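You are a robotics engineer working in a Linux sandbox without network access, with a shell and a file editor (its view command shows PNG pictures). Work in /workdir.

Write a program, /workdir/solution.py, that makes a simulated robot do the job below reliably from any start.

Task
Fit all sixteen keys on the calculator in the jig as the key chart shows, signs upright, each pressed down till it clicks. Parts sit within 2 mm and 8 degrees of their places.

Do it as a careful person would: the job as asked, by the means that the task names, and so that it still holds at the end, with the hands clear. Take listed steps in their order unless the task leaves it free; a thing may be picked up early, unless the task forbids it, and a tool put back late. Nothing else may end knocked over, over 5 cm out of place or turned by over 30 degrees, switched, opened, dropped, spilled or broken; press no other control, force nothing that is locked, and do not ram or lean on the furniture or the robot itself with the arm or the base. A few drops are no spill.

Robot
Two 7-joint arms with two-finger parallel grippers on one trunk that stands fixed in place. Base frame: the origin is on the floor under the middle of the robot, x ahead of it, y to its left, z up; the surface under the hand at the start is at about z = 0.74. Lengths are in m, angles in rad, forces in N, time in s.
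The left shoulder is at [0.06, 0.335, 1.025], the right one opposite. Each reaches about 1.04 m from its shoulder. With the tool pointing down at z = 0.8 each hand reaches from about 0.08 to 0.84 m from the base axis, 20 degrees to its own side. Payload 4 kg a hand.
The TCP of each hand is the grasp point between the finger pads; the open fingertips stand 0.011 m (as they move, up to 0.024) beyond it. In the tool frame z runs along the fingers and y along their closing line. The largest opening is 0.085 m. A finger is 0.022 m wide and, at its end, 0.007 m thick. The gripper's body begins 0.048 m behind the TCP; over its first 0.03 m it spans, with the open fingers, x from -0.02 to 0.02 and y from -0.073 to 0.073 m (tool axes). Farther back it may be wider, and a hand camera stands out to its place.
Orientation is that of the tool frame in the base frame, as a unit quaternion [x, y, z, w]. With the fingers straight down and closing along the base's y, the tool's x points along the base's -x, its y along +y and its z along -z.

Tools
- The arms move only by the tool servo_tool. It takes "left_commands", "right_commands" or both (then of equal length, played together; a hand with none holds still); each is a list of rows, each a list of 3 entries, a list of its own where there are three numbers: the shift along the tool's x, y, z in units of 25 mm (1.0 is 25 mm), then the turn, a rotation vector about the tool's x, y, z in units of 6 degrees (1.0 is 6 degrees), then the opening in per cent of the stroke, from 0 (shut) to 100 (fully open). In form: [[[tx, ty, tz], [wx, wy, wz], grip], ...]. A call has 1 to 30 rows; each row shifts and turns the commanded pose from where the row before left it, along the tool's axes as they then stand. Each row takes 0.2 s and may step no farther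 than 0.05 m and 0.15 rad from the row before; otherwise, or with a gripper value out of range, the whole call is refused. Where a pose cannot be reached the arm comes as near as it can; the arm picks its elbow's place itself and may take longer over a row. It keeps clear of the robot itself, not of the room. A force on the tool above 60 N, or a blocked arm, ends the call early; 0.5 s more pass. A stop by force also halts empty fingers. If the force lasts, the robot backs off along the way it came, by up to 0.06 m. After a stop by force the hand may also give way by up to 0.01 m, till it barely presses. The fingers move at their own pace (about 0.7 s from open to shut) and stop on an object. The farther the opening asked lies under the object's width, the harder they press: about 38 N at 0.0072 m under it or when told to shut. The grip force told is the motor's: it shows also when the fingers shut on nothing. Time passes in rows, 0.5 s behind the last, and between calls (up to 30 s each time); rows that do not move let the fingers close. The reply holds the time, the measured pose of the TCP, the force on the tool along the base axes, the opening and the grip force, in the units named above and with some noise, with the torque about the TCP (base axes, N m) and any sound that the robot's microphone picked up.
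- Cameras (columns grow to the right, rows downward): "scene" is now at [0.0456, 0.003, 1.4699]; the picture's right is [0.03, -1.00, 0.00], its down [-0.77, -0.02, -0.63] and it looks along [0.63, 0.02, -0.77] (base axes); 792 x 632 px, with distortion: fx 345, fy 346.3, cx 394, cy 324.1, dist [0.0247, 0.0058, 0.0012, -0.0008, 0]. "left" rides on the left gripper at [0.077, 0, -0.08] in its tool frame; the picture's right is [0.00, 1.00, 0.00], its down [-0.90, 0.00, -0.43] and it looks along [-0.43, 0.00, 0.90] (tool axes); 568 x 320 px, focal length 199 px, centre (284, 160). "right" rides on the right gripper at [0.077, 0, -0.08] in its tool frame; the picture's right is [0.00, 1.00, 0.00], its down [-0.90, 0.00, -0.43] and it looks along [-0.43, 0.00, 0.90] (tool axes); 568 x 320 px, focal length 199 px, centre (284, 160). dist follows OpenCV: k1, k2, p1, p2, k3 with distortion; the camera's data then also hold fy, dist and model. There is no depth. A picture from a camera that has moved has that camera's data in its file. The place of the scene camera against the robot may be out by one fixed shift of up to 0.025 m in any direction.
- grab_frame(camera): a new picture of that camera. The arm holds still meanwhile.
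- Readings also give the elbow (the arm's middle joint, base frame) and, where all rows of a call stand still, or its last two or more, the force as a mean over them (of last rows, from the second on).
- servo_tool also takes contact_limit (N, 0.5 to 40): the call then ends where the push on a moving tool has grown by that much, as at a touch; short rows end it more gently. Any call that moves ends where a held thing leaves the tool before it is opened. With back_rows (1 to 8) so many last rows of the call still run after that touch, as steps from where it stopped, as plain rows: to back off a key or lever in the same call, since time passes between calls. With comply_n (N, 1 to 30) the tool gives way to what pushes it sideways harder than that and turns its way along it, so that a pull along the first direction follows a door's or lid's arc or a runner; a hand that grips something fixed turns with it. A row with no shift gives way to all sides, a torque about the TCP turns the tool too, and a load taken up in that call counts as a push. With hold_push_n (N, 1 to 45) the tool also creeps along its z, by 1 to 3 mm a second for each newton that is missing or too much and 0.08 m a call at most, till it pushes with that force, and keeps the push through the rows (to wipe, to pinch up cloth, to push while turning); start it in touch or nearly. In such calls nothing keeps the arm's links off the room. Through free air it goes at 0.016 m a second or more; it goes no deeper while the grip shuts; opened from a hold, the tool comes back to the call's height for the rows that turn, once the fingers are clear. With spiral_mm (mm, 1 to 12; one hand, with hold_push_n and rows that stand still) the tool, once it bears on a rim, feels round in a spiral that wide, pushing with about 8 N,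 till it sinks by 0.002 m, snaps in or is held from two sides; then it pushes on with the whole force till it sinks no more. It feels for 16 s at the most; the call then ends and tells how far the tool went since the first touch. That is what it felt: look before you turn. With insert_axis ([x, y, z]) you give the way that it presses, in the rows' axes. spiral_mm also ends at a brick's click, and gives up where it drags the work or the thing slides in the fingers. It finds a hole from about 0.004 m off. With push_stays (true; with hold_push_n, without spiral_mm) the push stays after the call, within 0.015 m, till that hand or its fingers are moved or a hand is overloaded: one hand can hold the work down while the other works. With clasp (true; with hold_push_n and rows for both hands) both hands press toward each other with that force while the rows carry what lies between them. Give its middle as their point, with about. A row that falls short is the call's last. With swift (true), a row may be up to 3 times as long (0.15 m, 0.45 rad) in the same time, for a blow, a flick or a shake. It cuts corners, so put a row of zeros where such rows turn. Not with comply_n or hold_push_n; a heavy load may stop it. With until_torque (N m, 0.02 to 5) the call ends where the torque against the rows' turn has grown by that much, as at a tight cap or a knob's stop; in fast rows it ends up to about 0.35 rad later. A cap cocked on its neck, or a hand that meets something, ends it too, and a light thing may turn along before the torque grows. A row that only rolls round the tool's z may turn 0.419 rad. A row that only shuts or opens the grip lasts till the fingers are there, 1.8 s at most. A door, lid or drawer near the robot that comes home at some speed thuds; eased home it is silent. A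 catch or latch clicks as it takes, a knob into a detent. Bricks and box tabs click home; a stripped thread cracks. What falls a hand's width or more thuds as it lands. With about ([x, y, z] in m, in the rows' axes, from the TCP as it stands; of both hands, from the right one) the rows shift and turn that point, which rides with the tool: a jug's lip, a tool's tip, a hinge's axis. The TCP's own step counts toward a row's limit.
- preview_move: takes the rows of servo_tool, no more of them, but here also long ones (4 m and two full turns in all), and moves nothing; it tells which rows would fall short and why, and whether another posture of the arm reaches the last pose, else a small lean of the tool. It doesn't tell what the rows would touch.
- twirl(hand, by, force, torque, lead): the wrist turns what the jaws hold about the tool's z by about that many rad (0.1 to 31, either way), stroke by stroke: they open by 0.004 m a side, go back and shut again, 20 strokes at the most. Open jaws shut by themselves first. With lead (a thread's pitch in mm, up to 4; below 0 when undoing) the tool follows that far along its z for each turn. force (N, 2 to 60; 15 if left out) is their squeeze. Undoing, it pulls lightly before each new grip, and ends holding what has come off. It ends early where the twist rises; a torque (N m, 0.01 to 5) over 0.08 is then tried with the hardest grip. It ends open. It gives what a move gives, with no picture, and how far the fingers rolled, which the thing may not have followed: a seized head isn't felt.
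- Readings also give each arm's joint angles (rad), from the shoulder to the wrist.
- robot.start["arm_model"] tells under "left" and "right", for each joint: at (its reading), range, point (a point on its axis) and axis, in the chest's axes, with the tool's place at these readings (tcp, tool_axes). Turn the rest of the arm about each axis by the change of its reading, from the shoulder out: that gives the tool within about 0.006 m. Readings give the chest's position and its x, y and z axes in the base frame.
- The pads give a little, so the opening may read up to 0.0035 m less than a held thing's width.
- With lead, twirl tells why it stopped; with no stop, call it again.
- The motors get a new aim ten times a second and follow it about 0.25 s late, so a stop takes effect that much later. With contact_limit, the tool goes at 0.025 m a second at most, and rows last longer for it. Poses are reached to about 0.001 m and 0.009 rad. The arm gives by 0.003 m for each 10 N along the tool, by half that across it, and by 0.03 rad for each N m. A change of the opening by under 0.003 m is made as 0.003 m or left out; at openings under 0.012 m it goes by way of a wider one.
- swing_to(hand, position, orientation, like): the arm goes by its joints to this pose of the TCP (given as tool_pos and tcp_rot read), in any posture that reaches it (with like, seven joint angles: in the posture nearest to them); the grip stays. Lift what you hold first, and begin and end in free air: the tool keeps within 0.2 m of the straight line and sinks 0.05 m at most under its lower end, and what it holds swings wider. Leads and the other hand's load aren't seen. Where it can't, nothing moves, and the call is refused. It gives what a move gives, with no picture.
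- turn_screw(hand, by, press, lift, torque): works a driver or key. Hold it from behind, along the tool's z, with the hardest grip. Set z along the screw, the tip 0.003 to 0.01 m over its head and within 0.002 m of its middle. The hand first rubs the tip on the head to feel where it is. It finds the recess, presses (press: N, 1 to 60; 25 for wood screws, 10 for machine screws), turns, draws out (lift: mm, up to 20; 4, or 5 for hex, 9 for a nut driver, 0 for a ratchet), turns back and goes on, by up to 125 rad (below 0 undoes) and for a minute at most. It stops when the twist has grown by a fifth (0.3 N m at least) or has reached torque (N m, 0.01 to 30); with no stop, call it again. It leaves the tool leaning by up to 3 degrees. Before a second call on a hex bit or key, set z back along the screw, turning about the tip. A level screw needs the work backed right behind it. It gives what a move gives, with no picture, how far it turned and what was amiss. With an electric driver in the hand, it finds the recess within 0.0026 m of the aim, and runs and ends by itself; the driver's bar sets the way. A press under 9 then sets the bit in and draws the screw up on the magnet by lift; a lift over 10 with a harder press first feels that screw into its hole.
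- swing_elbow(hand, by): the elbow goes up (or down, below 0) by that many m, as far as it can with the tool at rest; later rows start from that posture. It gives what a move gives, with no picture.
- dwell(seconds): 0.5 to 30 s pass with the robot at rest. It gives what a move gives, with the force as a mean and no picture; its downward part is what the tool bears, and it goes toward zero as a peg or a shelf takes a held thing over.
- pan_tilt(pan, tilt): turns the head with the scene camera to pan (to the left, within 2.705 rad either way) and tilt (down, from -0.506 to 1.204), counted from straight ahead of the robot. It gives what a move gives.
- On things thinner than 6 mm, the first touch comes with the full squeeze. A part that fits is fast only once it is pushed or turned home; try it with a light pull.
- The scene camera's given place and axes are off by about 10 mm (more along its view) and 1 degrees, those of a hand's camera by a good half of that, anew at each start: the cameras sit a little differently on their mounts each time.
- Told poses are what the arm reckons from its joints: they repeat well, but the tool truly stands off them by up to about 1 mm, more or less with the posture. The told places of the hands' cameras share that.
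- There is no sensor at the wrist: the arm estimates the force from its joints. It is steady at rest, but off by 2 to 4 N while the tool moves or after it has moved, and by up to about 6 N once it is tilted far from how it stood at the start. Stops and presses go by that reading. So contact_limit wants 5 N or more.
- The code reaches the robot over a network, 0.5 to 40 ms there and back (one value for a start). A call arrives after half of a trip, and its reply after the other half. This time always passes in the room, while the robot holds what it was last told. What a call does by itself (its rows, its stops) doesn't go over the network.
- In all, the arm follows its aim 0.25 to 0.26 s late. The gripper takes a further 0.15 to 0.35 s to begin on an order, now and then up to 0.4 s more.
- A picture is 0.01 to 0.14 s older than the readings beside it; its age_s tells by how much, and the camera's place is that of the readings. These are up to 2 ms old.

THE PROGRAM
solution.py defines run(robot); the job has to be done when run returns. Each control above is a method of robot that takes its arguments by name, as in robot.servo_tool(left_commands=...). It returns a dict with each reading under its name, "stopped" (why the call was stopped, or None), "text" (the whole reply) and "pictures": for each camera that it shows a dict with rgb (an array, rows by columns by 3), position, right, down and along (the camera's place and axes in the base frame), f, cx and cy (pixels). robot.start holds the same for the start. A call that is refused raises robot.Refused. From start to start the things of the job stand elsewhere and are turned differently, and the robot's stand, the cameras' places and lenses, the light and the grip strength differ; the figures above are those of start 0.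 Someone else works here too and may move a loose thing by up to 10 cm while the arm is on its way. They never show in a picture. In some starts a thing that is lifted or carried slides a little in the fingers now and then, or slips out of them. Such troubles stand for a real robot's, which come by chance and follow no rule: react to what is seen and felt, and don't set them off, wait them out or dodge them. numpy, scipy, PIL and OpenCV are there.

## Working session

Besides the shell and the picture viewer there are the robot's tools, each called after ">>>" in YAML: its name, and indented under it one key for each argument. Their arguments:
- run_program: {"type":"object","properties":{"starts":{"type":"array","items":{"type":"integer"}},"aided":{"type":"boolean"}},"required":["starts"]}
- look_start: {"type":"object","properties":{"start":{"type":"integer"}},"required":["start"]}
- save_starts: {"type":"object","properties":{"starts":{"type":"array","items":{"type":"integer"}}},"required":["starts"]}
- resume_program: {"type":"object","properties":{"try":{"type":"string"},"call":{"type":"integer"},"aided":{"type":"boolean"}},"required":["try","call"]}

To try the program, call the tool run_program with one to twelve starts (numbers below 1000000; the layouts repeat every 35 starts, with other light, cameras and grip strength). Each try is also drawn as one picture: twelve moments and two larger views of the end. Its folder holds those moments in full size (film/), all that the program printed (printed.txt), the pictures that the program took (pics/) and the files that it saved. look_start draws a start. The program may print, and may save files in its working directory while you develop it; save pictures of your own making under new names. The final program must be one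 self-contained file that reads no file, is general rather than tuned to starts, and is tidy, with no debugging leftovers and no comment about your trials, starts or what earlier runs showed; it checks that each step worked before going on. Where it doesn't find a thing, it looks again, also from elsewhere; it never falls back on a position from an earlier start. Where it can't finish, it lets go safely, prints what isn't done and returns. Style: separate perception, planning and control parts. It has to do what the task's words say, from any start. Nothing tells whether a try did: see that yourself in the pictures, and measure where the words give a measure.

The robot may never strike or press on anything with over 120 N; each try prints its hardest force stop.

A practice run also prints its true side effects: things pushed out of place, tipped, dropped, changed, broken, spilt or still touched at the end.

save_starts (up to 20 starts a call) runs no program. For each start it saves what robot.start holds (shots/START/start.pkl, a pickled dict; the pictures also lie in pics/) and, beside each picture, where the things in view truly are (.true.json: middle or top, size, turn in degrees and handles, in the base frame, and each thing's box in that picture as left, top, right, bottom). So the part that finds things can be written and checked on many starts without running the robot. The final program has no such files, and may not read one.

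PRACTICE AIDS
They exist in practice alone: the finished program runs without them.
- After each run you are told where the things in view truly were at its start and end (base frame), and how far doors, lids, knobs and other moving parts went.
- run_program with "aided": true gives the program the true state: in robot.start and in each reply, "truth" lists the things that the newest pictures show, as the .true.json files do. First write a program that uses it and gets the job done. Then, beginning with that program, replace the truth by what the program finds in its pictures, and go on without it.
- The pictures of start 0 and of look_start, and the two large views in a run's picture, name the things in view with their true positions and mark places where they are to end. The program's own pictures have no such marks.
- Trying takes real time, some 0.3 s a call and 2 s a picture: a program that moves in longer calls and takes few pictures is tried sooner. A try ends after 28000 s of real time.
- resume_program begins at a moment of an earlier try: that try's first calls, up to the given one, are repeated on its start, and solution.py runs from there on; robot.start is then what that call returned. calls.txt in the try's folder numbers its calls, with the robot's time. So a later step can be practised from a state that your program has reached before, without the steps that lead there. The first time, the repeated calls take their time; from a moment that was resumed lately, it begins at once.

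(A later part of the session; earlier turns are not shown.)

```bash
cd /workdir; python3 -c "
import json,pickle,numpy as np,glob
for i in range(35):
    T={}
    for c in ['scene','left','right']:
        for t in json.load(open(f'shots/{i}/pics/000_{c}.true.json'))['things']: T[t['name']]=t
    for t in T.values():
        if t['tilt']!=0 or abs(t['centre'][2]-0.75)>0.0001: print(i,t)
"
```

```text
2 {'name': 'divide key', 'centre': [0.66, -0.243, 0.751], 'size': [0.022, 0.017, 0.02], 'yaw': 101.0, 'tilt': 90, 'foot_top_z': [0.74, 0.762], 'box': [300, 192, 310, 204]}
4 {'name': 'nine key', 'centre': [0.696, 0.138, 0.75], 'size': [0.022, 0.017, 0.02], 'yaw': 180.0, 'tilt': 24, 'foot_top_z': [0.737, 0.762], 'box': [397, 207, 405, 217]}
4 {'name': 'three key', 'centre': [0.55, 0.298, 0.751], 'size': [0.022, 0.017, 0.02], 'yaw': -77.0, 'tilt': 90, 'foot_top_z': [0.74, 0.762], 'box': [479, 157, 494, 167]}
6 {'name': 'three key', 'centre': [0.509, -0.011, 0.75], 'size': [0.022, 0.017, 0.02], 'yaw': 11.0, 'tilt': 24, 'foot_top_z': [0.737, 0.762], 'box': [470, 125, 483, 136]}
7 {'name': 'two key', 'centre': [0.765, 0.096, 0.753], 'size': [0.022, 0.017, 0.02], 'yaw': -177.0, 'tilt': 143, 'foot_top_z': [0.74, 0.766], 'box': [426, 225, 436, 236]}
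7 {'name': 'minus key', 'centre': [0.689, 0.087, 0.756], 'size': [0.022, 0.017, 0.02], 'yaw': -7.0, 'tilt': 0, 'foot_top_z': [0.746, 0.766], 'box': [434, 204, 448, 215]}
9 {'name': 'equals key', 'centre': [0.636, 0.057, 0.751], 'size': [0.022, 0.017, 0.02], 'yaw': 101.0, 'tilt': 90, 'foot_top_z': [0.74, 0.762], 'box': [417, 176, 429, 188]}
10 {'name': 'four key', 'centre': [0.615, 0.261, 0.748], 'size': [0.022, 0.017, 0.02], 'yaw': 104.0, 'tilt': 90, 'foot_top_z': [0.74, 0.757], 'box': [519, 164, 542, 176]}
11 {'name': 'eight key', 'centre': [0.696, 0.208, 0.751], 'size': [0.022, 0.017, 0.02], 'yaw': 64.0, 'tilt': 90, 'foot_top_z': [0.74, 0.762], 'box': [468, 198, 486, 211]}
12 {'name': 'seven key', 'centre': [0.691, 0.146, 0.749], 'size': [0.022, 0.017, 0.02], 'yaw': -53.0, 'tilt': 51, 'foot_top_z': [0.734, 0.763], 'box': [402, 184, 414, 196]}
12 {'name': 'nine key', 'centre': [0.595, 0.206, 0.749], 'size': [0.022, 0.017, 0.02], 'yaw': 99.0, 'tilt': 51, 'foot_top_z': [0.734, 0.763], 'box': [442, 144, 459, 156]}
12 {'name': 'one key', 'centre': [0.633, -0.047, 0.753], 'size': [0.022, 0.017, 0.02], 'yaw': -174.0, 'tilt': 150, 'foot_top_z': [0.74, 0.766], 'box': [316, 160, 326, 173]}
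12 {'name': 'equals key', 'centre': [0.634, 0.329, 0.748], 'size': [0.022, 0.017, 0.02], 'yaw': 176.0, 'tilt': 90, 'foot_top_z': [0.74, 0.757], 'box': [499, 160, 516, 173]}
13 {'name': 'four key', 'centre': [0.7, 0.061, 0.748], 'size': [0.022, 0.017, 0.02], 'yaw': 0.0, 'tilt': 90, 'foot_top_z': [0.74, 0.757], 'box': [449, 197, 462, 209]}
14 {'name': 'divide key', 'centre': [0.559, -0.146, 0.749], 'size': [0.022, 0.017, 0.02], 'yaw': -129.0, 'tilt': 51, 'foot_top_z': [0.734, 0.763], 'box': [344, 146, 358, 159]}
15 {'name': 'divide key', 'centre': [0.679, -0.107, 0.748], 'size': [0.022, 0.017, 0.02], 'yaw': 168.0, 'tilt': 90, 'foot_top_z': [0.74, 0.757], 'box': [348, 206, 357, 220]}
18 {'name': 'five key', 'centre': [0.688, -0.1, 0.755], 'size': [0.022, 0.017, 0.02], 'yaw': -82.0, 'tilt': 0, 'foot_top_z': [0.745, 0.765], 'box': [299, 207, 309, 216]}
18 {'name': 'three key', 'centre': [0.547, 0.332, 0.748], 'size': [0.022, 0.017, 0.02], 'yaw': 10.0, 'tilt': 90, 'foot_top_z': [0.74, 0.757], 'box': [492, 152, 506, 164]}
19 {'name': 'times key', 'centre': [0.563, 0.014, 0.75], 'size': [0.022, 0.017, 0.02], 'yaw': 8.0, 'tilt': 180, 'foot_top_z': [0.74, 0.76], 'box': [479, 132, 494, 144]}
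19 {'name': 'plus key', 'centre': [0.696, -0.341, 0.748], 'size': [0.022, 0.017, 0.02], 'yaw': -2.0, 'tilt': 90, 'foot_top_z': [0.74, 0.757], 'box': [308, 187, 317, 199]}
20 {'name': 'nine key', 'centre': [0.732, 0.237, 0.751], 'size': [0.022, 0.017, 0.02], 'yaw': 4.0, 'tilt': 90, 'foot_top_z': [0.74, 0.762], 'box': [459, 204, 474, 214]}
20 {'name': 'plus key', 'centre': [0.601, -0.05, 0.755], 'size': [0.022, 0.017, 0.02], 'yaw': -93.0, 'tilt': 0, 'foot_top_z': [0.745, 0.765], 'box': [357, 157, 370, 166]}
25 {'name': 'nine key', 'centre': [0.627, 0.036, 0.756], 'size': [0.022, 0.017, 0.02], 'yaw': 165.0, 'tilt': 0, 'foot_top_z': [0.746, 0.766], 'box': [471, 172, 484, 183]}
26 {'name': 'eight key', 'centre': [0.606, -0.209, 0.751], 'size': [0.022, 0.017, 0.02], 'yaw': -83.0, 'tilt': 90, 'foot_top_z': [0.74, 0.762], 'box': [451, 157, 465, 169]}
27 {'name': 'four key', 'centre': [0.623, 0.111, 0.748], 'size': [0.022, 0.017, 0.02], 'yaw': -144.0, 'tilt': 90, 'foot_top_z': [0.74, 0.757], 'box': [397, 186, 409, 197]}
28 {'name': 'nine key', 'centre': [0.622, 0.024, 0.748], 'size': [0.022, 0.017, 0.02], 'yaw': 178.0, 'tilt': 90, 'foot_top_z': [0.74, 0.757], 'box': [402, 169, 415, 181]}
28 {'name': 'clear key', 'centre': [0.66, -0.329, 0.755], 'size': [0.022, 0.017, 0.02], 'yaw': -1.0, 'tilt': 4, 'foot_top_z': [0.744, 0.765], 'box': [248, 187, 257, 198]}
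29 {'name': 'five key', 'centre': [0.791, -0.132, 0.748], 'size': [0.022, 0.017, 0.02], 'yaw': -103.0, 'tilt': 90, 'foot_top_z': [0.74, 0.757], 'box': [319, 244, 331, 254]}
32 {'name': 'eight key', 'centre': [0.639, 0.201, 0.755], 'size': [0.022, 0.017, 0.02], 'yaw': 89.0, 'tilt': 0, 'foot_top_z': [0.745, 0.765], 'box': [512, 196, 531, 205]}
```

View /workdir/runs/003_start4/pics/000_scene.png

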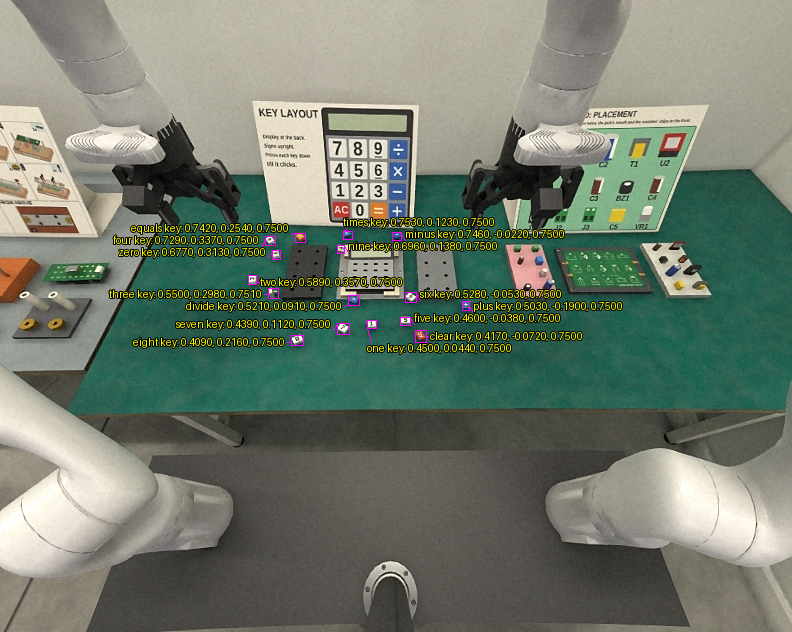

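```bash
cd /workdir; mkdir -p dev; cat > dev/base.py <<'EOF'
import numpy as np, cv2, pickle, time
from scipy.spatial.transform import Rotation as Rot

def down(yaw):
    return Rot.from_euler('z', yaw).as_matrix() @ np.diag([-1., 1., -1.])

class Arm:
    def __init__(s, robot, hand):
        s.r=robot; s.h=hand; s.last=robot.start; s.grip=100
    @property
    def p(s): return np.array(s.last[s.h+'_tool_pos'],float)
    @property
    def R(s): return Rot.from_quat(s.last[s.h+'_tcp_rot']).as_matrix()
    def rows(s,p,R,grip=None,step=0.045,turn=0.14,p0=None,R0=None):
        if grip is not None: s.grip=grip
        p0=s.p if p0 is None else p0; R0=s.R if R0 is None else R0
        rv=Rot.from_matrix(R0.T@R).as_rotvec()
        n=int(max(1,np.ceil(np.linalg.norm(p-p0)/step),np.ceil(np.linalg.norm(rv)/turn)))
        out=[];Rc=R0
        for i in range(n):
            out.append([(Rc.T@(p-p0)/n/0.025).tolist(),(rv/n/np.radians(6)).tolist(),s.grip])
            Rc=Rc@Rot.from_rotvec(rv/n).as_matrix()
        return out
    def send(s,rows,**kw):
        for i in range(0,len(rows),30):
            s.last=s.r.servo_tool(**{s.h+'_commands':rows[i:i+30]},**kw)
            if s.last['stopped']: print('STOP',s.last['stopped']);break
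        return s.last
    def go(s,p,R,grip=None,step=0.045,**kw):
        p=np.array(p,float)
        r=s.send(s.rows(p,R,grip,step),**kw)
        print(s.h,'t',r['t'],'err',np.round((s.p-p)*1000,1),np.round(np.degrees(Rot.from_matrix(s.R@R.T).as_rotvec()),2),'F',r[s.h+'_force'],'gap',r[s.h+'_finger_gap'],'q',r[s.h+'_joint angles'],list(r['pictures']) if r.get('pictures') else None)
        return r
EOF
cat dev/base.py > solution.py; cat >> solution.py <<'EOF'
def run(robot):
    T={t['name']:t for t in robot.start['truth']} if isinstance(robot.start['truth'],list) else robot.start['truth']
    print(type(robot.start['truth']), list(T))
    L=Arm(robot,'left'); R=Arm(robot,'right')
    R.go([0.4,-0.4,1.05],down(0))
    print(R.last['text'])
    def snap():
        r=robot.grab_frame(camera='left'); print({k:(v if k not in('pictures','truth') else len(v)) for k,v in r.items()} if snap.n==0 else '', r['t']); snap.n+=1
    snap.n=0
    L.go([0.62,0.05,0.92],down(0)); snap()
    L.go([0.66,0.05,0.83],down(0)); snap()
    L.go([0.70,0.05,0.80],down(0)); snap()
    L.go([0.66,0.05,0.83],down(0.8)); snap()
    for n in ['seven key','nine key','one key','equals key','five key','two key']:
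        c=np.array(T[n]['centre'])
        L.go([c[0]+0.0,c[1],0.84],down(0))
        L.go([c[0]+0.0,c[1],0.80],down(0)); snap()
        L.go([c[0]+0.0,c[1],0.84],down(0))
    r=robot.grab_frame(camera='scene')
EOF
```

```text
(no output)
```

>>> run_program:
  starts: [12]
  aided: true

```text
start 12: the program crashed; ended at 5 s after 3 calls; force stops 0; side effects: none; picture: runs/004_start12/film.png
truly, at the start (base frame, m): seven key middle [0.691, 0.146, 0.749], turned -53.0 degrees; eight key middle [0.746, 0.143, 0.75], turned 44.0 degrees; nine key middle [0.595, 0.206, 0.749], turned 99.0 degrees; divide key middle [0.504, 0.03, 0.75], turned -111.0 degrees; four key middle [0.466, 0.155, 0.75], turned 19.0 degrees; five key middle [0.673, -0.218, 0.75], turned 129.0 degrees; six key middle [0.53, 0.133, 0.75], turned 146.0 degrees; times key middle [0.476, -0.094, 0.75], turned 11.0 degrees; one key middle [0.633, -0.047, 0.753], turned -174.0 degrees; two key middle [0.489, 0.204, 0.75], turned 37.0 degrees; three key middle [0.804, 0.318, 0.75], turned 0.0 degrees; minus key middle [0.548, 0.085, 0.75], turned -152.0 degrees; clear key middle [0.571, -0.212, 0.75], turned -99.0 degrees; zero key middle [0.462, 0.013, 0.75], turned 164.0 degrees; equals key middle [0.634, 0.329, 0.748], turned 176.0 degrees; plus key middle [0.796, -0.059, 0.75], turned -154.0 degrees
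truly, at the end (base frame, m): seven key middle [0.691, 0.146, 0.749], turned -53.0 degrees; eight key middle [0.746, 0.143, 0.75], turned 44.0 degrees; nine key middle [0.595, 0.206, 0.749], turned 99.0 degrees; divide key middle [0.504, 0.03, 0.75], turned -111.0 degrees; four key middle [0.466, 0.155, 0.75], turned 19.0 degrees; five key middle [0.673, -0.218, 0.75], turned 129.0 degrees; six key middle [0.53, 0.133, 0.75], turned 146.0 degrees; times key middle [0.476, -0.094, 0.75], turned 11.0 degrees; one key middle [0.633, -0.047, 0.753], turned -174.0 degrees; two key middle [0.489, 0.204, 0.75], turned 37.0 degrees; three key middle [0.804, 0.318, 0.75], turned 0.0 degrees; minus key middle [0.548, 0.085, 0.75], turned -152.0 degrees; clear key middle [0.571, -0.212, 0.75], turned -99.0 degrees; zero key middle [0.462, 0.013, 0.75], turned 164.0 degrees; equals key middle [0.634, 0.329, 0.748], turned 176.0 degrees; plus key middle [0.796, -0.059, 0.75], turned -154.0 degrees
<class 'list'> ['seven key', 'eight key', 'nine key', 'divide key', 'four key', 'five key', 'six key', 'times key', 'one key', 'two key', 'three key', 'minus key', 'clear key', 'zero key', 'equals key', 'plus key']
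right t 2.4 err [-0.5  1.   0.4] [ 0.11 -0.23  0.11] F [0.8, -0.4, -0.4] gap 0.0853 q [-1.157, 0.269, -1.19, 1.714, 0.255, 1.332, 3.063] None
t: 2.4
left_tool_pos: [0.483, 0.2492, 0.9934]
left_tcp_rot: [0.0, 1.0, 0.0, 0.0]
left_force: [-0.3, 0.3, -0.3]
left_ft_torque: [-0.02, -0.1, 0.02]
left_finger_gap: 0.0853
left_finger_force: 0.1
left_joint angles: [-0.195, 0.393, -0.543, 1.606, 0.213, 1.203, 2.752]
left_elbow: [0.214, 0.367, 1.4151]
right_tool_pos: [0.3995, -0.399, 1.0504]
right_tcp_rot: [-0.001, 1.0, 0.001, 0.002]
right_force: [0.8, -0.4, -0.4]
right_ft_torque: [0.07, 0.18, 0.18]
right_finger_gap: 0.0853
right_finger_force: 0.1
right_joint angles: [-1.157, 0.269, -1.19, 1.714, 0.255, 1.332, 3.063]
right_elbow: [0.0939, -0.4312, 1.432]
right joints allow a turn about the tool's z of: [6.283, -0.873]
chest position: [0.0, -0.0001, 1.0246]
chest axes: [[1.0, 0.0, 0.0], [0.0, 1.0, 0.0], [0.0, 0.0, 1.0]]
head pan, tilt: [0.131, 0.883]
left t 4.9 err [-0.1  0.9  1.1] [0. 0. 0.] F [-1.1, 0.3, -0.3] gap 0.0853 q [0.283, 0.906, -0.466, 0.92, 0.368, 1.384, 2.487] None
Traceback (most recent call last):
  File "solution.py", line 43, in run
    L.go([0.62,0.05,0.92],down(0)); snap()
                                    ~~~~^^
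  File "solution.py", line 41, in snap
    r=robot.grab_frame(camera='left'); print({k:(v if k not in('pictures','truth') else len(v)) for k,v in r.items()} if snap.n==0 else '', r['t']); snap.n+=1
                                                                                                                                            ~^^^^^
KeyError: 't'
```

```bash
cd /workdir; sed -i "s/if snap.n==0 else '', r\['t'\])/if snap.n==0 else '')/" solution.py; ls runs/004_start12 runs/004_start12/pics; cat runs/004_start12/calls.txt
```

```text
runs/004_start12:
calls.txt
film
film.png
pics
printed.txt
solution.py

runs/004_start12/pics:
000_left.json
000_left.png
000_right.json
000_right.png
000_scene.json
000_scene.png
003_left.json
003_left.png
1 2.4 s servo_tool
2 4.9 s servo_tool
3 4.9 s grab_frame
```

>>> run_program:
  starts: [12]
  aided: true

```text
start 12: the program ran to its end; ended at 37 s after 34 calls; force stops 0; side effects: none; picture: runs/005_start12/film.png
truly, at the start (base frame, m): seven key middle [0.691, 0.146, 0.749], turned -53.0 degrees; eight key middle [0.746, 0.143, 0.75], turned 44.0 degrees; nine key middle [0.595, 0.206, 0.749], turned 99.0 degrees; divide key middle [0.504, 0.03, 0.75], turned -111.0 degrees; four key middle [0.466, 0.155, 0.75], turned 19.0 degrees; five key middle [0.673, -0.218, 0.75], turned 129.0 degrees; six key middle [0.53, 0.133, 0.75], turned 146.0 degrees; times key middle [0.476, -0.094, 0.75], turned 11.0 degrees; one key middle [0.633, -0.047, 0.753], turned -174.0 degrees; two key middle [0.489, 0.204, 0.75], turned 37.0 degrees; three key middle [0.804, 0.318, 0.75], turned 0.0 degrees; minus key middle [0.548, 0.085, 0.75], turned -152.0 degrees; clear key middle [0.571, -0.212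, 0.75], turned -99.0 degrees; zero key middle [0.462, 0.013, 0.75], turned 164.0 degrees; equals key middle [0.634, 0.329, 0.748], turned 176.0 degrees; plus key middle [0.796, -0.059, 0.75], turned -154.0 degrees
truly, at the end (base frame, m): seven key middle [0.691, 0.146, 0.749], turned -53.0 degrees; eight key middle [0.746, 0.143, 0.75], turned 44.0 degrees; nine key middle [0.595, 0.206, 0.749], turned 99.0 degrees; divide key middle [0.504, 0.03, 0.75], turned -111.0 degrees; four key middle [0.466, 0.155, 0.75], turned 19.0 degrees; five key middle [0.673, -0.218, 0.75], turned 129.0 degrees; six key middle [0.53, 0.133, 0.75], turned 146.0 degrees; times key middle [0.476, -0.094, 0.75], turned 11.0 degrees; one key middle [0.633, -0.047, 0.753], turned -174.0 degrees; two key middle [0.489, 0.204, 0.75], turned 37.0 degrees; three key middle [0.804, 0.318, 0.75], turned 0.0 degrees; minus key middle [0.548, 0.085, 0.75], turned -152.0 degrees; clear key middle [0.571, -0.212, 0.75], turned -99.0 degrees; zero key middle [0.462, 0.013, 0.75], turned 164.0 degrees; plus key middle [0.796, -0.059, 0.75], turned -154.0 degrees; black key tray middle [0.662, 0.257, 0.747], turned -99.0 degrees
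6  0.2] [-0.46 -0.23  0.  ] F [-0.8, -0.7, 2.1] gap 0.0853 q [0.113, 1.058, -0.476, 0.869, 0.424, 1.285, 2.656] None
left t 12.9 err [0.6 1.6 1.4] [0.34 0.11 0.23] F [0.4, -1.7, 1.4] gap 0.0853 q [0.12, 1.11, -0.459, 0.883, 0.442, 1.23, 2.644] None

left t 13.8 err [ 0.1 -0.9 -0.5] [0.   0.11 0.23] F [0.3, -0.3, 0.9] gap 0.0853 q [0.12, 1.068, -0.473, 0.848, 0.426, 1.302, 2.656] None
left t 15.7 err [-0.1 -0.3 -0.8] [ 0.23  0.   -0.23] F [1.1, -1.5, 1.8] gap 0.0853 q [-0.033, 0.826, -0.48, 1.4, 0.414, 1.018, 2.613] None
left t 17.2 err [-0.6  0.6 -0.1] [-0.34  0.   -0.23] F [-0.5, 0.2, 1.2] gap 0.0853 q [-0.033, 0.88, -0.464, 1.438, 0.44, 0.925, 2.595] None

left t 17.9 err [ 0.1 -0.1  0.6] [ 0.11 -0.11  0.34] F [0.4, 0.3, 0.1] gap 0.0853 q [-0.037, 0.824, -0.485, 1.4, 0.417, 1.019, 2.601] None
left t 19.7 err [-0.5 -0.1 -1.3] [0.46 0.23 0.  ] F [0.7, -0.1, 0.6] gap 0.0853 q [0.466, 1.157, -0.45, 0.632, 0.417, 1.414, 2.41] None
left t 20.5 err [ 0.2 -0.2  0.3] [-0.34  0.11 -0.11] F [-0.8, 0.5, 1.2] gap 0.0853 q [0.454, 1.189, -0.447, 0.691, 0.422, 1.319, 2.402] None

left t 22.0 err [ 0.1 -0.2 -1. ] [-0.34 -0.23 -0.11] F [-0.5, -2.2, 2.1] gap 0.0853 q [0.457, 1.147, -0.454, 0.656, 0.415, 1.389, 2.41] None
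left t 25.1 err [-0.9 -0.3  2.9] [ 0.34  0.11 -0.11] F [0.7, -0.3, 0.5] gap 0.0853 q [-0.248, 0.871, -0.494, 1.292, 0.428, 1.084, 2.847] None
left t 26.0 err [0.9 0.3 0.4] [-0.11 -0.11  0.23] F [-0.2, 0.3, 2.2] gap 0.0853 q [-0.244, 0.93, -0.476, 1.323, 0.452, 0.993, 2.826] None

left t 26.8 err [-0.9  0.  -0.6] [-0.11 -0.11  0.23] F [-0.4, 1.5, 1.2] gap 0.0853 q [-0.255, 0.876, -0.501, 1.299, 0.431, 1.07, 2.84] None
left t 30.1 err [-13.7 137.6  -1.1] [-0.11 -0.34 -0.23] F [-1.0, 0.1, 0.4] gap 0.0853 q [0.595, 1.396, -0.407, 0.031, 0.407, 1.71, 2.538] None
left t 30.9 err [-14.3 133.7  37.7] [-0.23 -0.46 -0.23] F [0.5, 0.9, 0.2] gap 0.0853 q [0.602, 1.403, -0.407, 0.019, 0.407, 1.71, 2.534] None

left t 32.1 err [-15.3 130.   -2.2] [-0.34 -0.69 -0.23] F [0.9, 1.0, 0.2] gap 0.0853 q [0.607, 1.403, -0.405, 0.019, 0.407, 1.707, 2.531] None
left t 35.1 err [ 0.   1.5 -0.9] [-0.11 -0.23 -0.34] F [-0.4, 0.4, 0.8] gap 0.0853 q [-0.047, 0.641, -0.492, 1.792, 0.403, 0.805, 2.503] None
left t 35.8 err [-0.5 -1.5 -0.7] [-0.11  0.46  0.34] F [-0.4, -0.3, 1.3] gap 0.0853 q [-0.016, 0.716, -0.454, 1.813, 0.445, 0.721, 2.456] None

left t 36.6 err [0.6 0.5 1.1] [ 0.   -0.34  0.23] F [0.0, -0.5, 0.4] gap 0.0853 q [-0.051, 0.639, -0.501, 1.789, 0.408, 0.813, 2.487] None
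```

```bash
cd /workdir; ls runs/005_start12/pics; head -40 runs/005_start12/printed.txt | cut -c1-600 | tail -18; cat > dev/mont.py <<'EOF'
import sys,cv2,numpy as np
# usage: mont.py out cols scale [crop=l,t,r,b] files...
out,cols,sc=sys.argv[1],int(sys.argv[2]),float(sys.argv[3]); fs=sys.argv[4:]
crop=None
if fs[0].startswith('crop='): crop=list(map(int,fs[0][5:].split(','))); fs=fs[1:]
ims=[]
for f in fs:
    im=cv2.imread(f)
    if crop: im=im[crop[1]:crop[3],crop[0]:crop[2]]
    im=cv2.resize(im,None,fx=sc,fy=sc,interpolation=cv2.INTER_CUBIC if sc>1 else cv2.INTER_AREA)
    cv2.putText(im,f.split('/')[-1][:-4],(3,14),0,0.45,(0,255,255),1)
    ims.append(im)
h=max(i.shape[0] for i in ims); w=max(i.shape[1] for i in ims)
ims=[cv2.copyMakeBorder(i,0,h-i.shape[0],0,w-i.shape[1],0) for i in ims]
while len(ims)%cols: ims.append(ims[0]*0)
cv2.imwrite(out,np.vstack([np.hstack(ims[r:r+cols]) for r in range(0,len(ims),cols)]))
EOF
python3 dev/mont.py v/a.png 2 1.6 $(ls runs/005_start12/pics/*left.png | sed -n 2,5p); python3 dev/mont.py v/b.png 3 2.5 crop=174,90,394,290 $(ls runs/005_start12/pics/*left.png | sed -n 6,11p)
```

```text
000_left.json
000_left.png
000_right.json
000_right.png
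000_scene.json
000_scene.png
003_left.json
003_left.png
006_left.json
006_left.png
008_left.json
008_left.png
010_left.json
010_left.png
014_left.json
014_left.png
019_left.json
019_left.png
023_left.json
023_left.png
028_left.json
028_left.png
033_left.json
033_left.png
037_left.json
037_left.png
040_scene.json
040_scene.png
head pan, tilt: [0.131, 0.883]
left t 4.9 err [-0.1  0.9  1.1] [0. 0. 0.] F [-1.1, 0.3, -0.3] gap 0.0853 q [0.283, 0.906, -0.466, 0.92, 0.368, 1.384, 2.487] None
{'stopped': None, 'text': 'taken', 'taken': '', 'truth': 16, 'pictures': 1}
left t 6.2 err [ 0.1  0.2 -0.1] [0. 0. 0.] F [-1.2, 0.5, 1.9] gap 0.0853 q [0.288, 1.086, -0.438, 0.831, 0.401, 1.292, 2.522] None

left t 7.2 err [ 0.2  0.  -0.4] [0.   0.11 0.  ] F [0.3, 0.2, 2.8] gap 0.0853 q [0.311, 1.234, -0.428, 0.574, 0.408, 1.381, 2.601] None

left t 9.7 err [-0.3 -0.5 -0.8] [ 0.15 -0.06 -0.19] F [0.8, 1.6, 0.4] gap 0.0853 q [0.332, 1.066, -0.304, 0.836, 0.281, 1.272, 1.777] None

left t 11.4 err [-0.7 -0.6  0.2] [-0.46 -0.23  0.  ] F [-0.8, -0.7, 2.1] gap 0.0853 q [0.113, 1.058, -0.476, 0.869, 0.424, 1.285, 2.656] None
left t 12.9 err [0.6 1.6 1.4] [0.34 0.11 0.23] F [0.4, -1.7, 1.4] gap 0.0853 q [0.12, 1.11, -0.459, 0.883, 0.442, 1.23, 2.644] None

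left t 13.8 err [ 0.1 -0.9 -0.5] [0.   0.11 0.23] F [0.3, -0.3, 0.9] gap 0.0853 q [0.12, 1.068, -0.473, 0.848, 0.426, 1.302, 2.656] None
left t 15.7 err [-0.1 -0.3 -0.8] [ 0.23  0.   -0.23] F [1.1, -1.5, 1.8] gap 0.0853 q [-0.033, 0.826, -0.48, 1.4, 0.414, 1.018, 2.613] None
left t 17.2 err [-0.6  0.6 -0.1] [-0.34  0.   -0.23] F [-0.5, 0.2, 1.2] gap 0.0853 q [-0.033, 0.88, -0.464, 1.438, 0.44, 0.925, 2.595] None

left t 17.9 err [ 0.1 -0.1  0.6] [ 0.11 -0.11  0.34] F [0.4, 0.3, 0.1] gap 0.0853 q [-0.037, 0.824, -0.485, 1.4, 0.417, 1.019, 2.601] None
left t 19.7 err [-0.5 -0.1 -1.3] [0.46 0.23 0.  ] F [0.7, -0.1, 0.6] gap 0.0853 q [0.466, 1.157, -0.45, 0.632, 0.417, 1.414, 2.41] None
```

View /workdir/v/a.png

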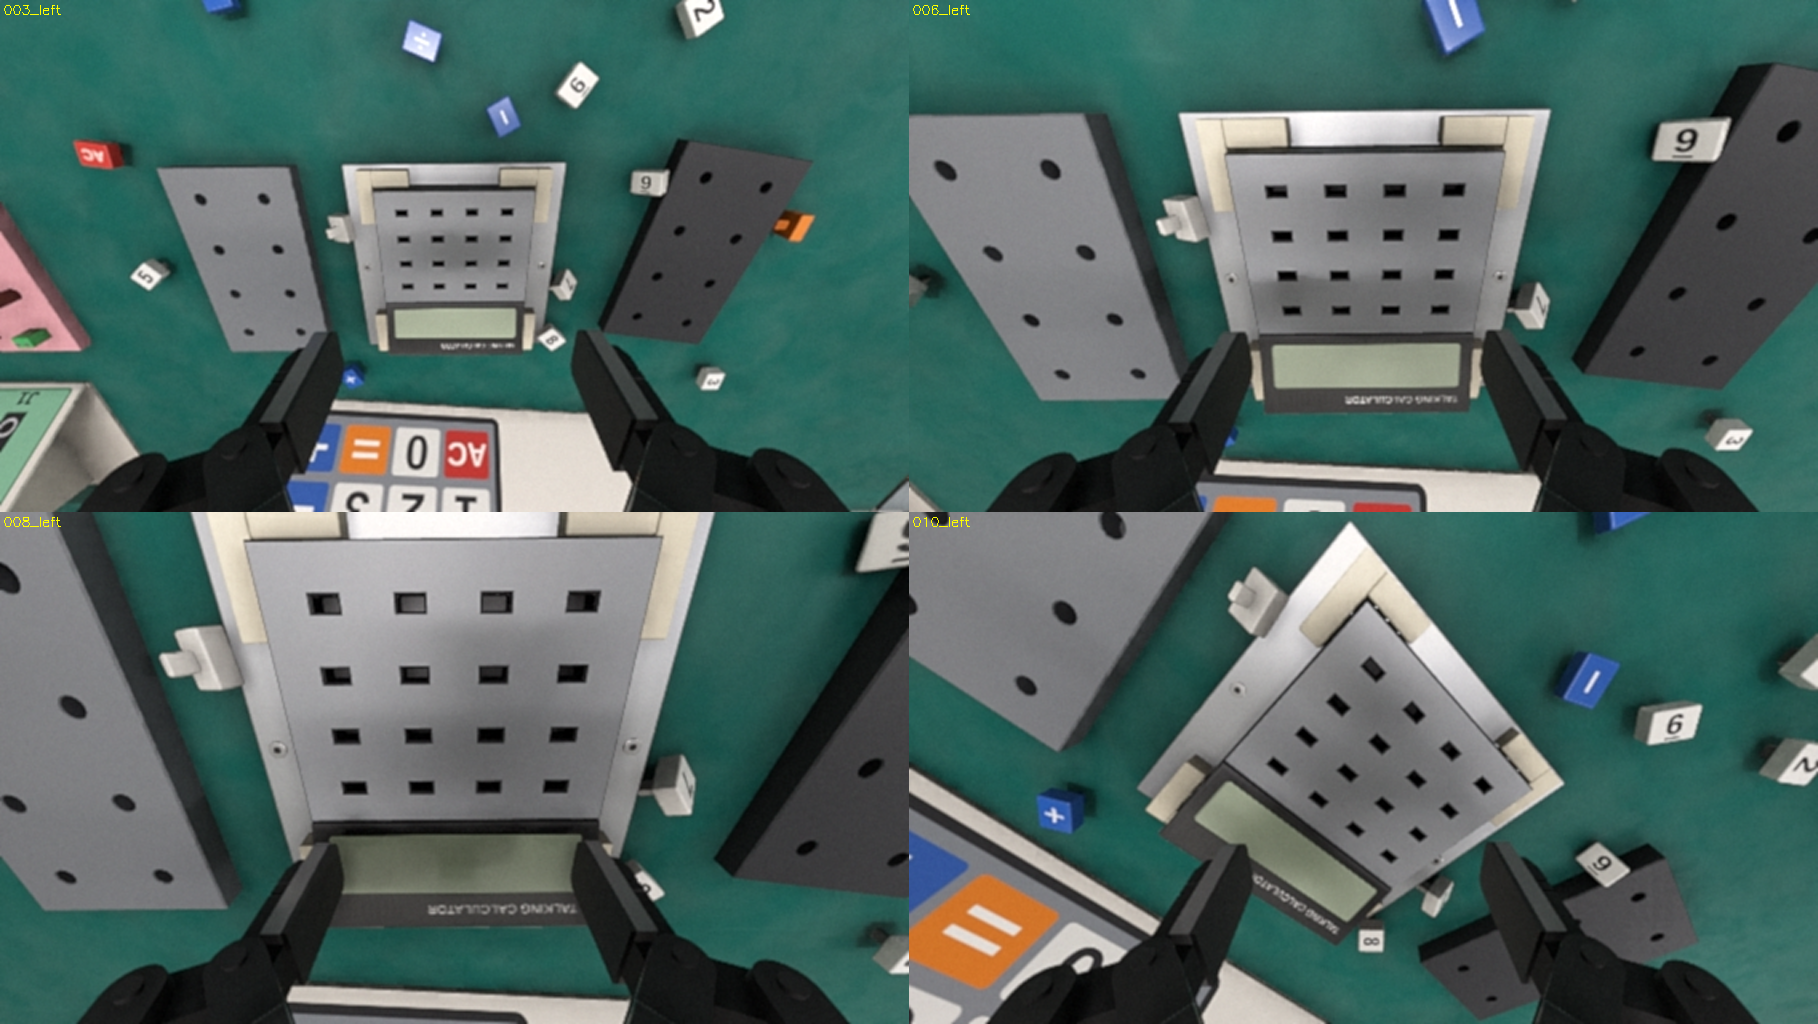

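View /workdir/v/b.png

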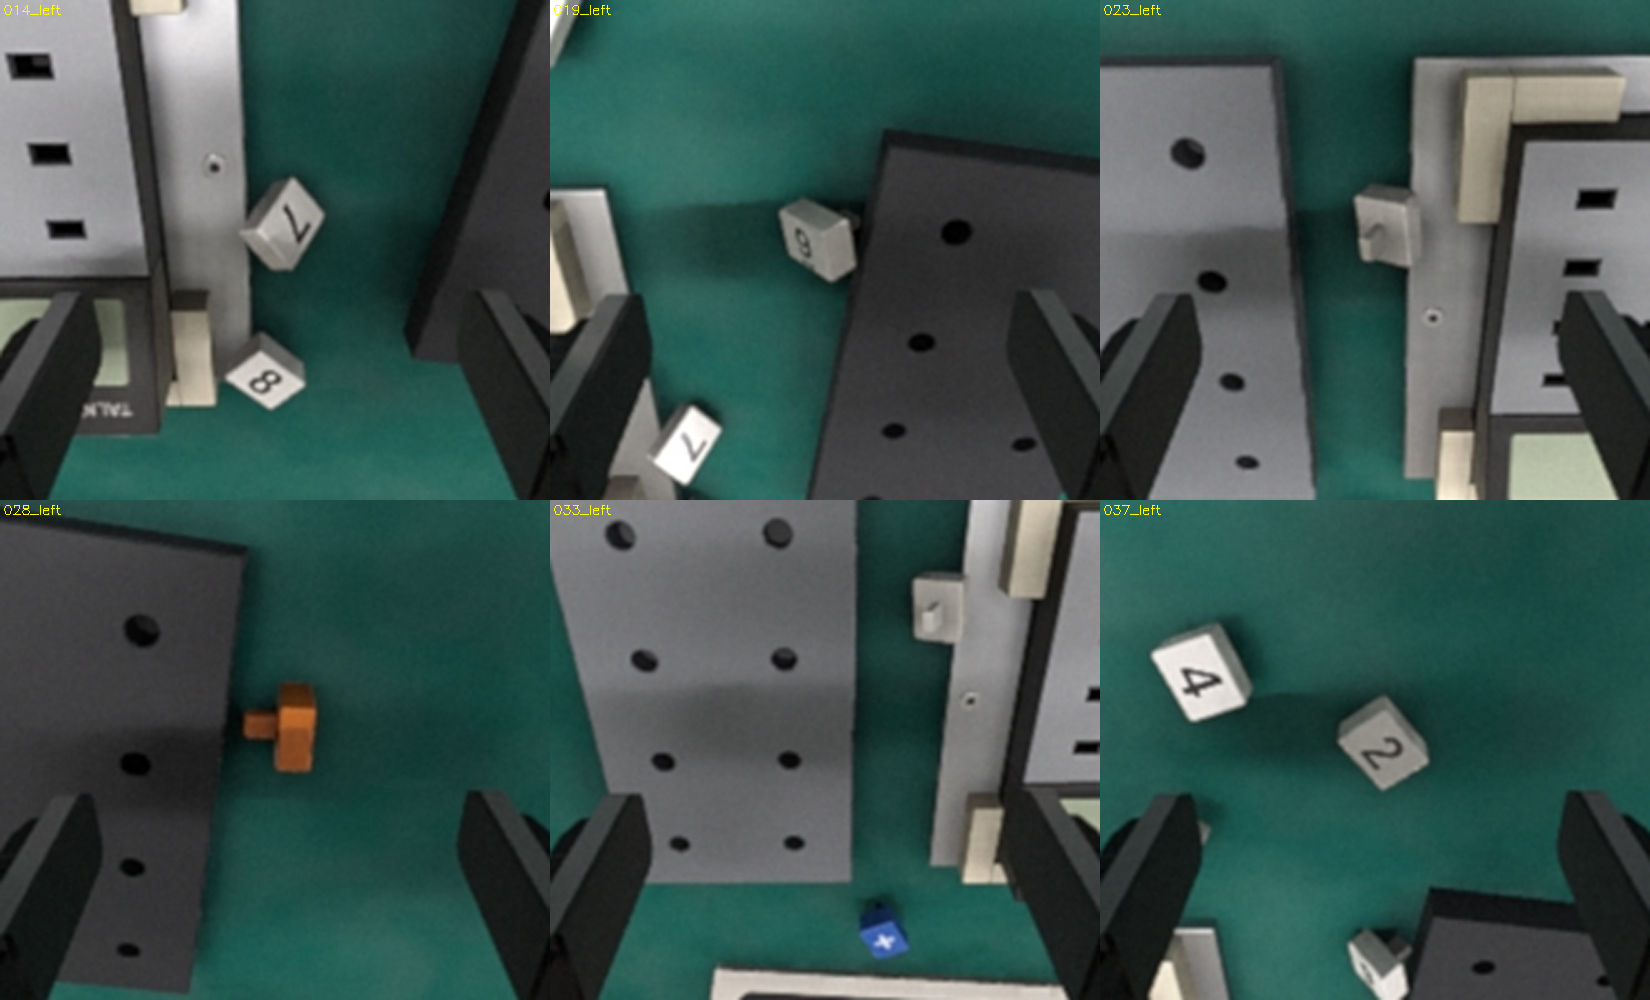

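View /workdir/runs/005_start12/film.png

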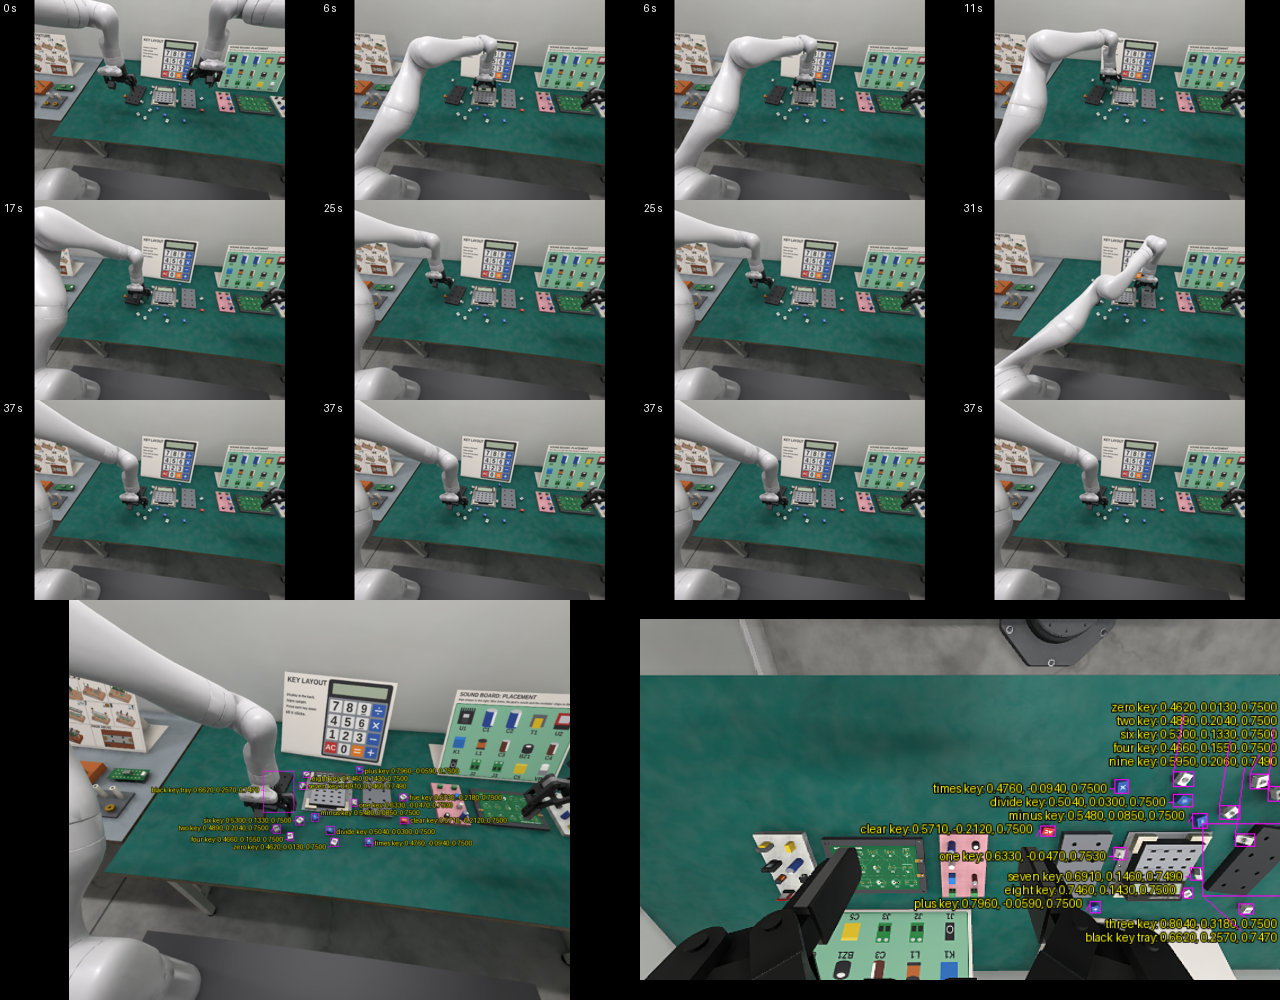

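```bash
cd /workdir; cat runs/005_start12/pics/006_left.json; echo; ls runs/005_start12/film; cat > dev/t1.py <<'EOF'
import cv2,json,numpy as np,glob
from scipy.optimize import least_squares
from scipy.spatial.transform import Rotation as Rot
def load(f):
    c=json.load(open(f[:-4]+'.json')); im=cv2.imread(f)
    R=np.array([c['right'],c['down'],c['along']]).T
    return im,np.array(c['position']),R,c
def holes(im):
    g=cv2.cvtColor(im,cv2.COLOR_BGR2GRAY).astype(np.float32)
    bg=cv2.morphologyEx(g,cv2.MORPH_CLOSE,np.ones((25,25)))
    m=(g<0.6*bg)&(bg>70)
    n,l,st,ce=cv2.connectedComponentsWithStats(m.astype(np.uint8))
    return [(ce[i],st[i]) for i in range(1,n) if 15<st[i,4]<500]
D=[]
for k in ['003','006','008','010']:
    im,p,R,c=load(f'runs/005_start12/pics/{k}_left.png')
    H=holes(im)
    pts=[]
    for ce,st in H:
        d=R@np.array([(ce[0]+.5-c['cx'])/c['f'],(ce[1]+.5-c['cy'])/c['f'],1]); X=p+d*(0.765-p[2])/d[2]
        if 0.60<X[0]<0.72 and 0.0<X[1]<0.11: pts.append((X,ce,st))
    print(k,len(pts))
    for X,ce,st in pts: print(np.round(X,4),st)
EOF
python3 dev/t1.py
```

```text
{"position": [0.5842, 0.0508, 0.909], "right": [0.0022, 1.0, 0.0006], "down": [0.9032, -0.0022, 0.4293], "along": [0.4293, -0.0003, -0.9032], "f": 199.1, "cx": 284.0, "cy": 160.0, "age_s": 0.094}
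00_0s.png
01_6s.png
02_6s.png
03_11s.png
04_17s.png
05_25s.png
06_25s.png
07_31s.png
08_37s.png
09_37s.png
10_37s.png
11_37s.png
003 17
[0.6004 0.0519 0.765 ] [233 115 102   5 376]
[0.6193 0.0108 0.765 ] [247 131   8   4  31]
[0.6193 0.0381 0.765 ] [269 131   8   4  31]
[0.6192 0.065  0.765 ] [291 131   8   4  30]
[0.6188 0.0921 0.765 ] [313 130   8   5  35]
[0.6415 0.0387 0.765 ] [270 147   8   5  34]
[0.6413 0.0654 0.765 ] [291 147   8   5  37]
[0.6407 0.0921 0.765 ] [312 147   8   4  29]
[0.6418 0.0112 0.765 ] [249 148   7   4  28]
[0.6633 0.0113 0.765 ] [250 163   7   4  26]
[0.6633 0.0383 0.765 ] [270 163   8   4  29]
[0.6631 0.065  0.765 ] [291 163   7   4  24]
[0.6625 0.092  0.765 ] [311 162   8   4  23]
[0.6854 0.0115 0.765 ] [251 177   7   4  20]
[0.685  0.0384 0.765 ] [271 177   7   4  23]
[0.685  0.0658 0.765 ] [291 177   7   4  24]
[0.6842 0.0922 0.765 ] [310 177   7   3  19]
006 16
[0.6195 0.0651 0.765 ] [297 115  14   8 105]
[0.6196 0.092  0.765 ] [333 115  15   8 106]
[0.6202 0.0112 0.765 ] [223 116  14   8 106]
[0.6202 0.0382 0.765 ] [260 116  14   8 105]
[0.6415 0.0653 0.765 ] [296 143  13   7  78]
[0.6411 0.0922 0.765 ] [331 143  13   7  88]
[0.6418 0.0115 0.765 ] [227 144  13   7  88]
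[0.6418 0.0383 0.765 ] [261 144  13   7  85]
[0.6636 0.0384 0.765 ] [263 169  12   6  68]
[0.6636 0.0655 0.765 ] [296 169  12   6  71]
[0.6636 0.0922 0.765 ] [328 168  13   7  69]
[0.6645 0.0117 0.765 ] [231 170  12   6  69]
[0.6855 0.0119 0.765 ] [233 191  12   6  62]
[0.6858 0.0387 0.765 ] [264 191  12   6  57]
[0.6855 0.0654 0.765 ] [295 191  12   6  67]
[0.685  0.0924 0.765 ] [326 191  12   5  57]
008 18
[0.6025 0.0095 0.765 ] [153   0  66  19 207]
[0.6022 0.0901 0.765 ] [347   0  67  17 213]
[0.6205 0.0638 0.765 ] [300  49  21  14 262]
[0.6203 0.0911 0.765 ] [354  49  21  14 279]
[0.6209 0.0089 0.765 ] [192  51  22  13 258]
[0.6206 0.0363 0.765 ] [246  50  21  14 272]
[0.6426 0.0913 0.765 ] [348  95  20  12 213]
[0.6432 0.009  0.765 ] [200  97  20  11 201]
[0.6431 0.0365 0.765 ] [250  96  19  12 204]
[0.6427 0.0638 0.765 ] [299  96  19  11 206]
[0.6654 0.0366 0.765 ] [253 135  17  10 160]
[0.6651 0.0639 0.765 ] [298 135  17   9 149]
[0.6648 0.0914 0.765 ] [343 134  18  10 161]
[0.6656 0.0093 0.765 ] [208 136  17   9 148]
[0.6872 0.0914 0.765 ] [339 167  17   9 129]
[0.6879 0.0095 0.765 ] [213 169  17   8 114]
[0.6873 0.0368 0.765 ] [256 168  15   8 120]
[0.6874 0.0641 0.765 ] [298 168  15   8 119]
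010 18
[0.6015 0.0092 0.765 ] [298  68  14  16  49]
[0.6189 0.0129 0.765 ] [283  91  15  15 121]
[0.6409 0.013  0.765 ] [261 114  15  14 105]
[0.6187 0.04   0.765 ] [309 119  13  13  99]
[0.663  0.0132 0.765 ] [242 134  14  13  90]
[0.6406 0.0401 0.765 ] [287 139  14  12  93]
[0.6184 0.0669 0.765 ] [332 143  13  12  87]
[0.685  0.0133 0.765 ] [224 153  13  12  78]
[0.6628 0.0403 0.765 ] [268 158  13  11  77]
[0.6405 0.0672 0.765 ] [311 162  12  11  75]
[0.6008 0.1047 0.765 ] [380 162   8   9  25]
[0.6182 0.0939 0.765 ] [353 165  12  11  73]
[0.6848 0.0404 0.765 ] [250 175  12  10  66]
[0.6624 0.0671 0.765 ] [291 178  12  10  65]
[0.6402 0.0939 0.765 ] [332 182  11  10  62]
[0.6845 0.0674 0.765 ] [273 194  12   9  57]
[0.6622 0.0941 0.765 ] [313 197  10   9  52]
[0.6841 0.0942 0.765 ] [295 211  10   8  47]
```

```bash
cd /workdir; cat dev/base.py > solution.py; cat >> solution.py <<'EOF'
def tilt(R,ax,deg): return R@Rot.from_euler(ax,deg,degrees=True).as_matrix()
def run(robot):
    T={t['name']:t for t in robot.start['truth']}
    L=Arm(robot,'left'); R=Arm(robot,'right')
    R.go([0.4,-0.4,1.05],down(0))
    log=[]
    def snap(A=L,tag=''):
        r=robot.grab_frame(camera=A.h); log.append((tag,A.h,{k:v for k,v in A.last.items() if k not in('pictures',)},r['pictures'][A.h]))
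    C=np.array([0.652,0.052,0.765])
    def look(A,C,Rt,dist,tag,grip=None):
        # camera axis through C
        cam=np.array([0.077,0,-0.08]); al=np.array([-0.43,0,0.9028])
        A.go(C-Rt@(cam+al*dist),Rt,grip); snap(A,tag)
    L.go([0.62,0.05,0.92],down(0))
    for yaw in [0,0.8,1.6,2.4,3.14]:
        look(L,C,down(yaw),0.17,'cal')
    look(L,C,tilt(down(1.6),'y',20),0.17,'cal')
    look(L,C,tilt(down(0),'y',-20),0.17,'cal')
    look(L,C,tilt(down(0),'x',20),0.17,'cal')
    look(L,C,tilt(down(0),'x',-20),0.17,'cal')
    look(L,C,down(0),0.25,'cal')
    look(L,C,down(0),0.14,'cal')
    # key close-ups
    c=np.array(T['equals key']['centre'])
    L.go([c[0],c[1],0.86],down(0))
    for yaw in [0,1.57,3.14]:
        look(L,c,down(yaw),0.125,'eq')
    L.go([c[0],c[1],0.86],down(1.57))
    c=np.array(T['four key']['centre']); yaw=np.radians(T['four key']['yaw'])
    L.go([c[0],c[1],0.86],down(0.3))
    for g in [100,45,0]:
        L.go([0.36,0.1,0.85],down(0.3),g); L.send([[[0,0,0],[0,0,0],g]]*3); snap(L,'fing')
    Rg=down(yaw+np.pi/2)
    L.go([c[0],c[1],0.80],Rg,50); snap(L,'four')
    L.go([c[0],c[1],0.80],Rg,50)
    L.go([c[0],c[1],0.775],Rg,50); snap(L,'four')
    L.go([c[0],c[1],0.772],Rg,50,step=0.01); snap(L,'four')
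    L.send([[[0,0,0],[0,0,0],10]]*4); print(L.last['text']); snap(L,'four')
    L.go([c[0],c[1],0.85],Rg); snap(L,'held')
    L.go([0.45,0.05,0.95],down(np.pi/2)); snap(L,'held')
    K=L.p+np.array([0,0,-0.02])
    # right camera from the side
    Rr=tilt(down(np.pi/2),'y',60)
    print(Rr)
    R.go([0.45,-0.2,0.95],Rr)
    look(R,K,Rr,0.13,'side')
    L.go([0.45,0.05,0.95],down(0)); snap(R,'side')
    robot.grab_frame(camera='scene')
    pickle.dump(log,open('log.pkl','wb'))
EOF
python3 -c "
exec(open('dev/base.py').read())
for a in [60,-60]:
    R=down(np.pi/2)@Rot.from_euler('y',a,degrees=True).as_matrix(); print(a,R.round(2), R@np.array([-.43,0,.9]))
"
```

```text
60 [[-0.   -1.   -0.  ]
 [-0.5   0.   -0.87]
 [ 0.87  0.   -0.5 ]] [-1.25327052e-16 -5.64422863e-01 -8.22390924e-01]
-60 [[-0.   -1.    0.  ]
 [-0.5   0.    0.87]
 [-0.87  0.   -0.5 ]] [ 2.20806232e-16  9.94422863e-01 -7.76090764e-02]
```

```bash
cd /workdir; python3 - <<'EOF'
s=open('solution.py').read()
i=s.index("    L.go([0.45,0.05,0.95],down(np.pi/2)); snap")
s=s[:i]+'''    L.go([0.45,0.05,0.95],down(np.pi)); snap(L,'held')
    K=L.p+np.array([0,0,-0.02])
    Rr=tilt(down(np.pi/2),'y',-60)
    R.go([0.45,-0.2,0.95],down(np.pi/2))
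    R.go([0.45,-0.2,0.95],Rr)
    look(R,K,Rr,0.15,'side')
    L.go([0.45,0.05,0.95],down(1.25*np.pi)); snap(R,'side')
    L.go([0.45,0.05,0.95],down(1.5*np.pi)); snap(R,'side')
    look(R,K,Rr,0.125,'side')
    robot.grab_frame(camera='scene')
    pickle.dump(log,open('log.pkl','wb'))
'''
open('solution.py','w').write(s)
EOF
```

```text
(no output)
```

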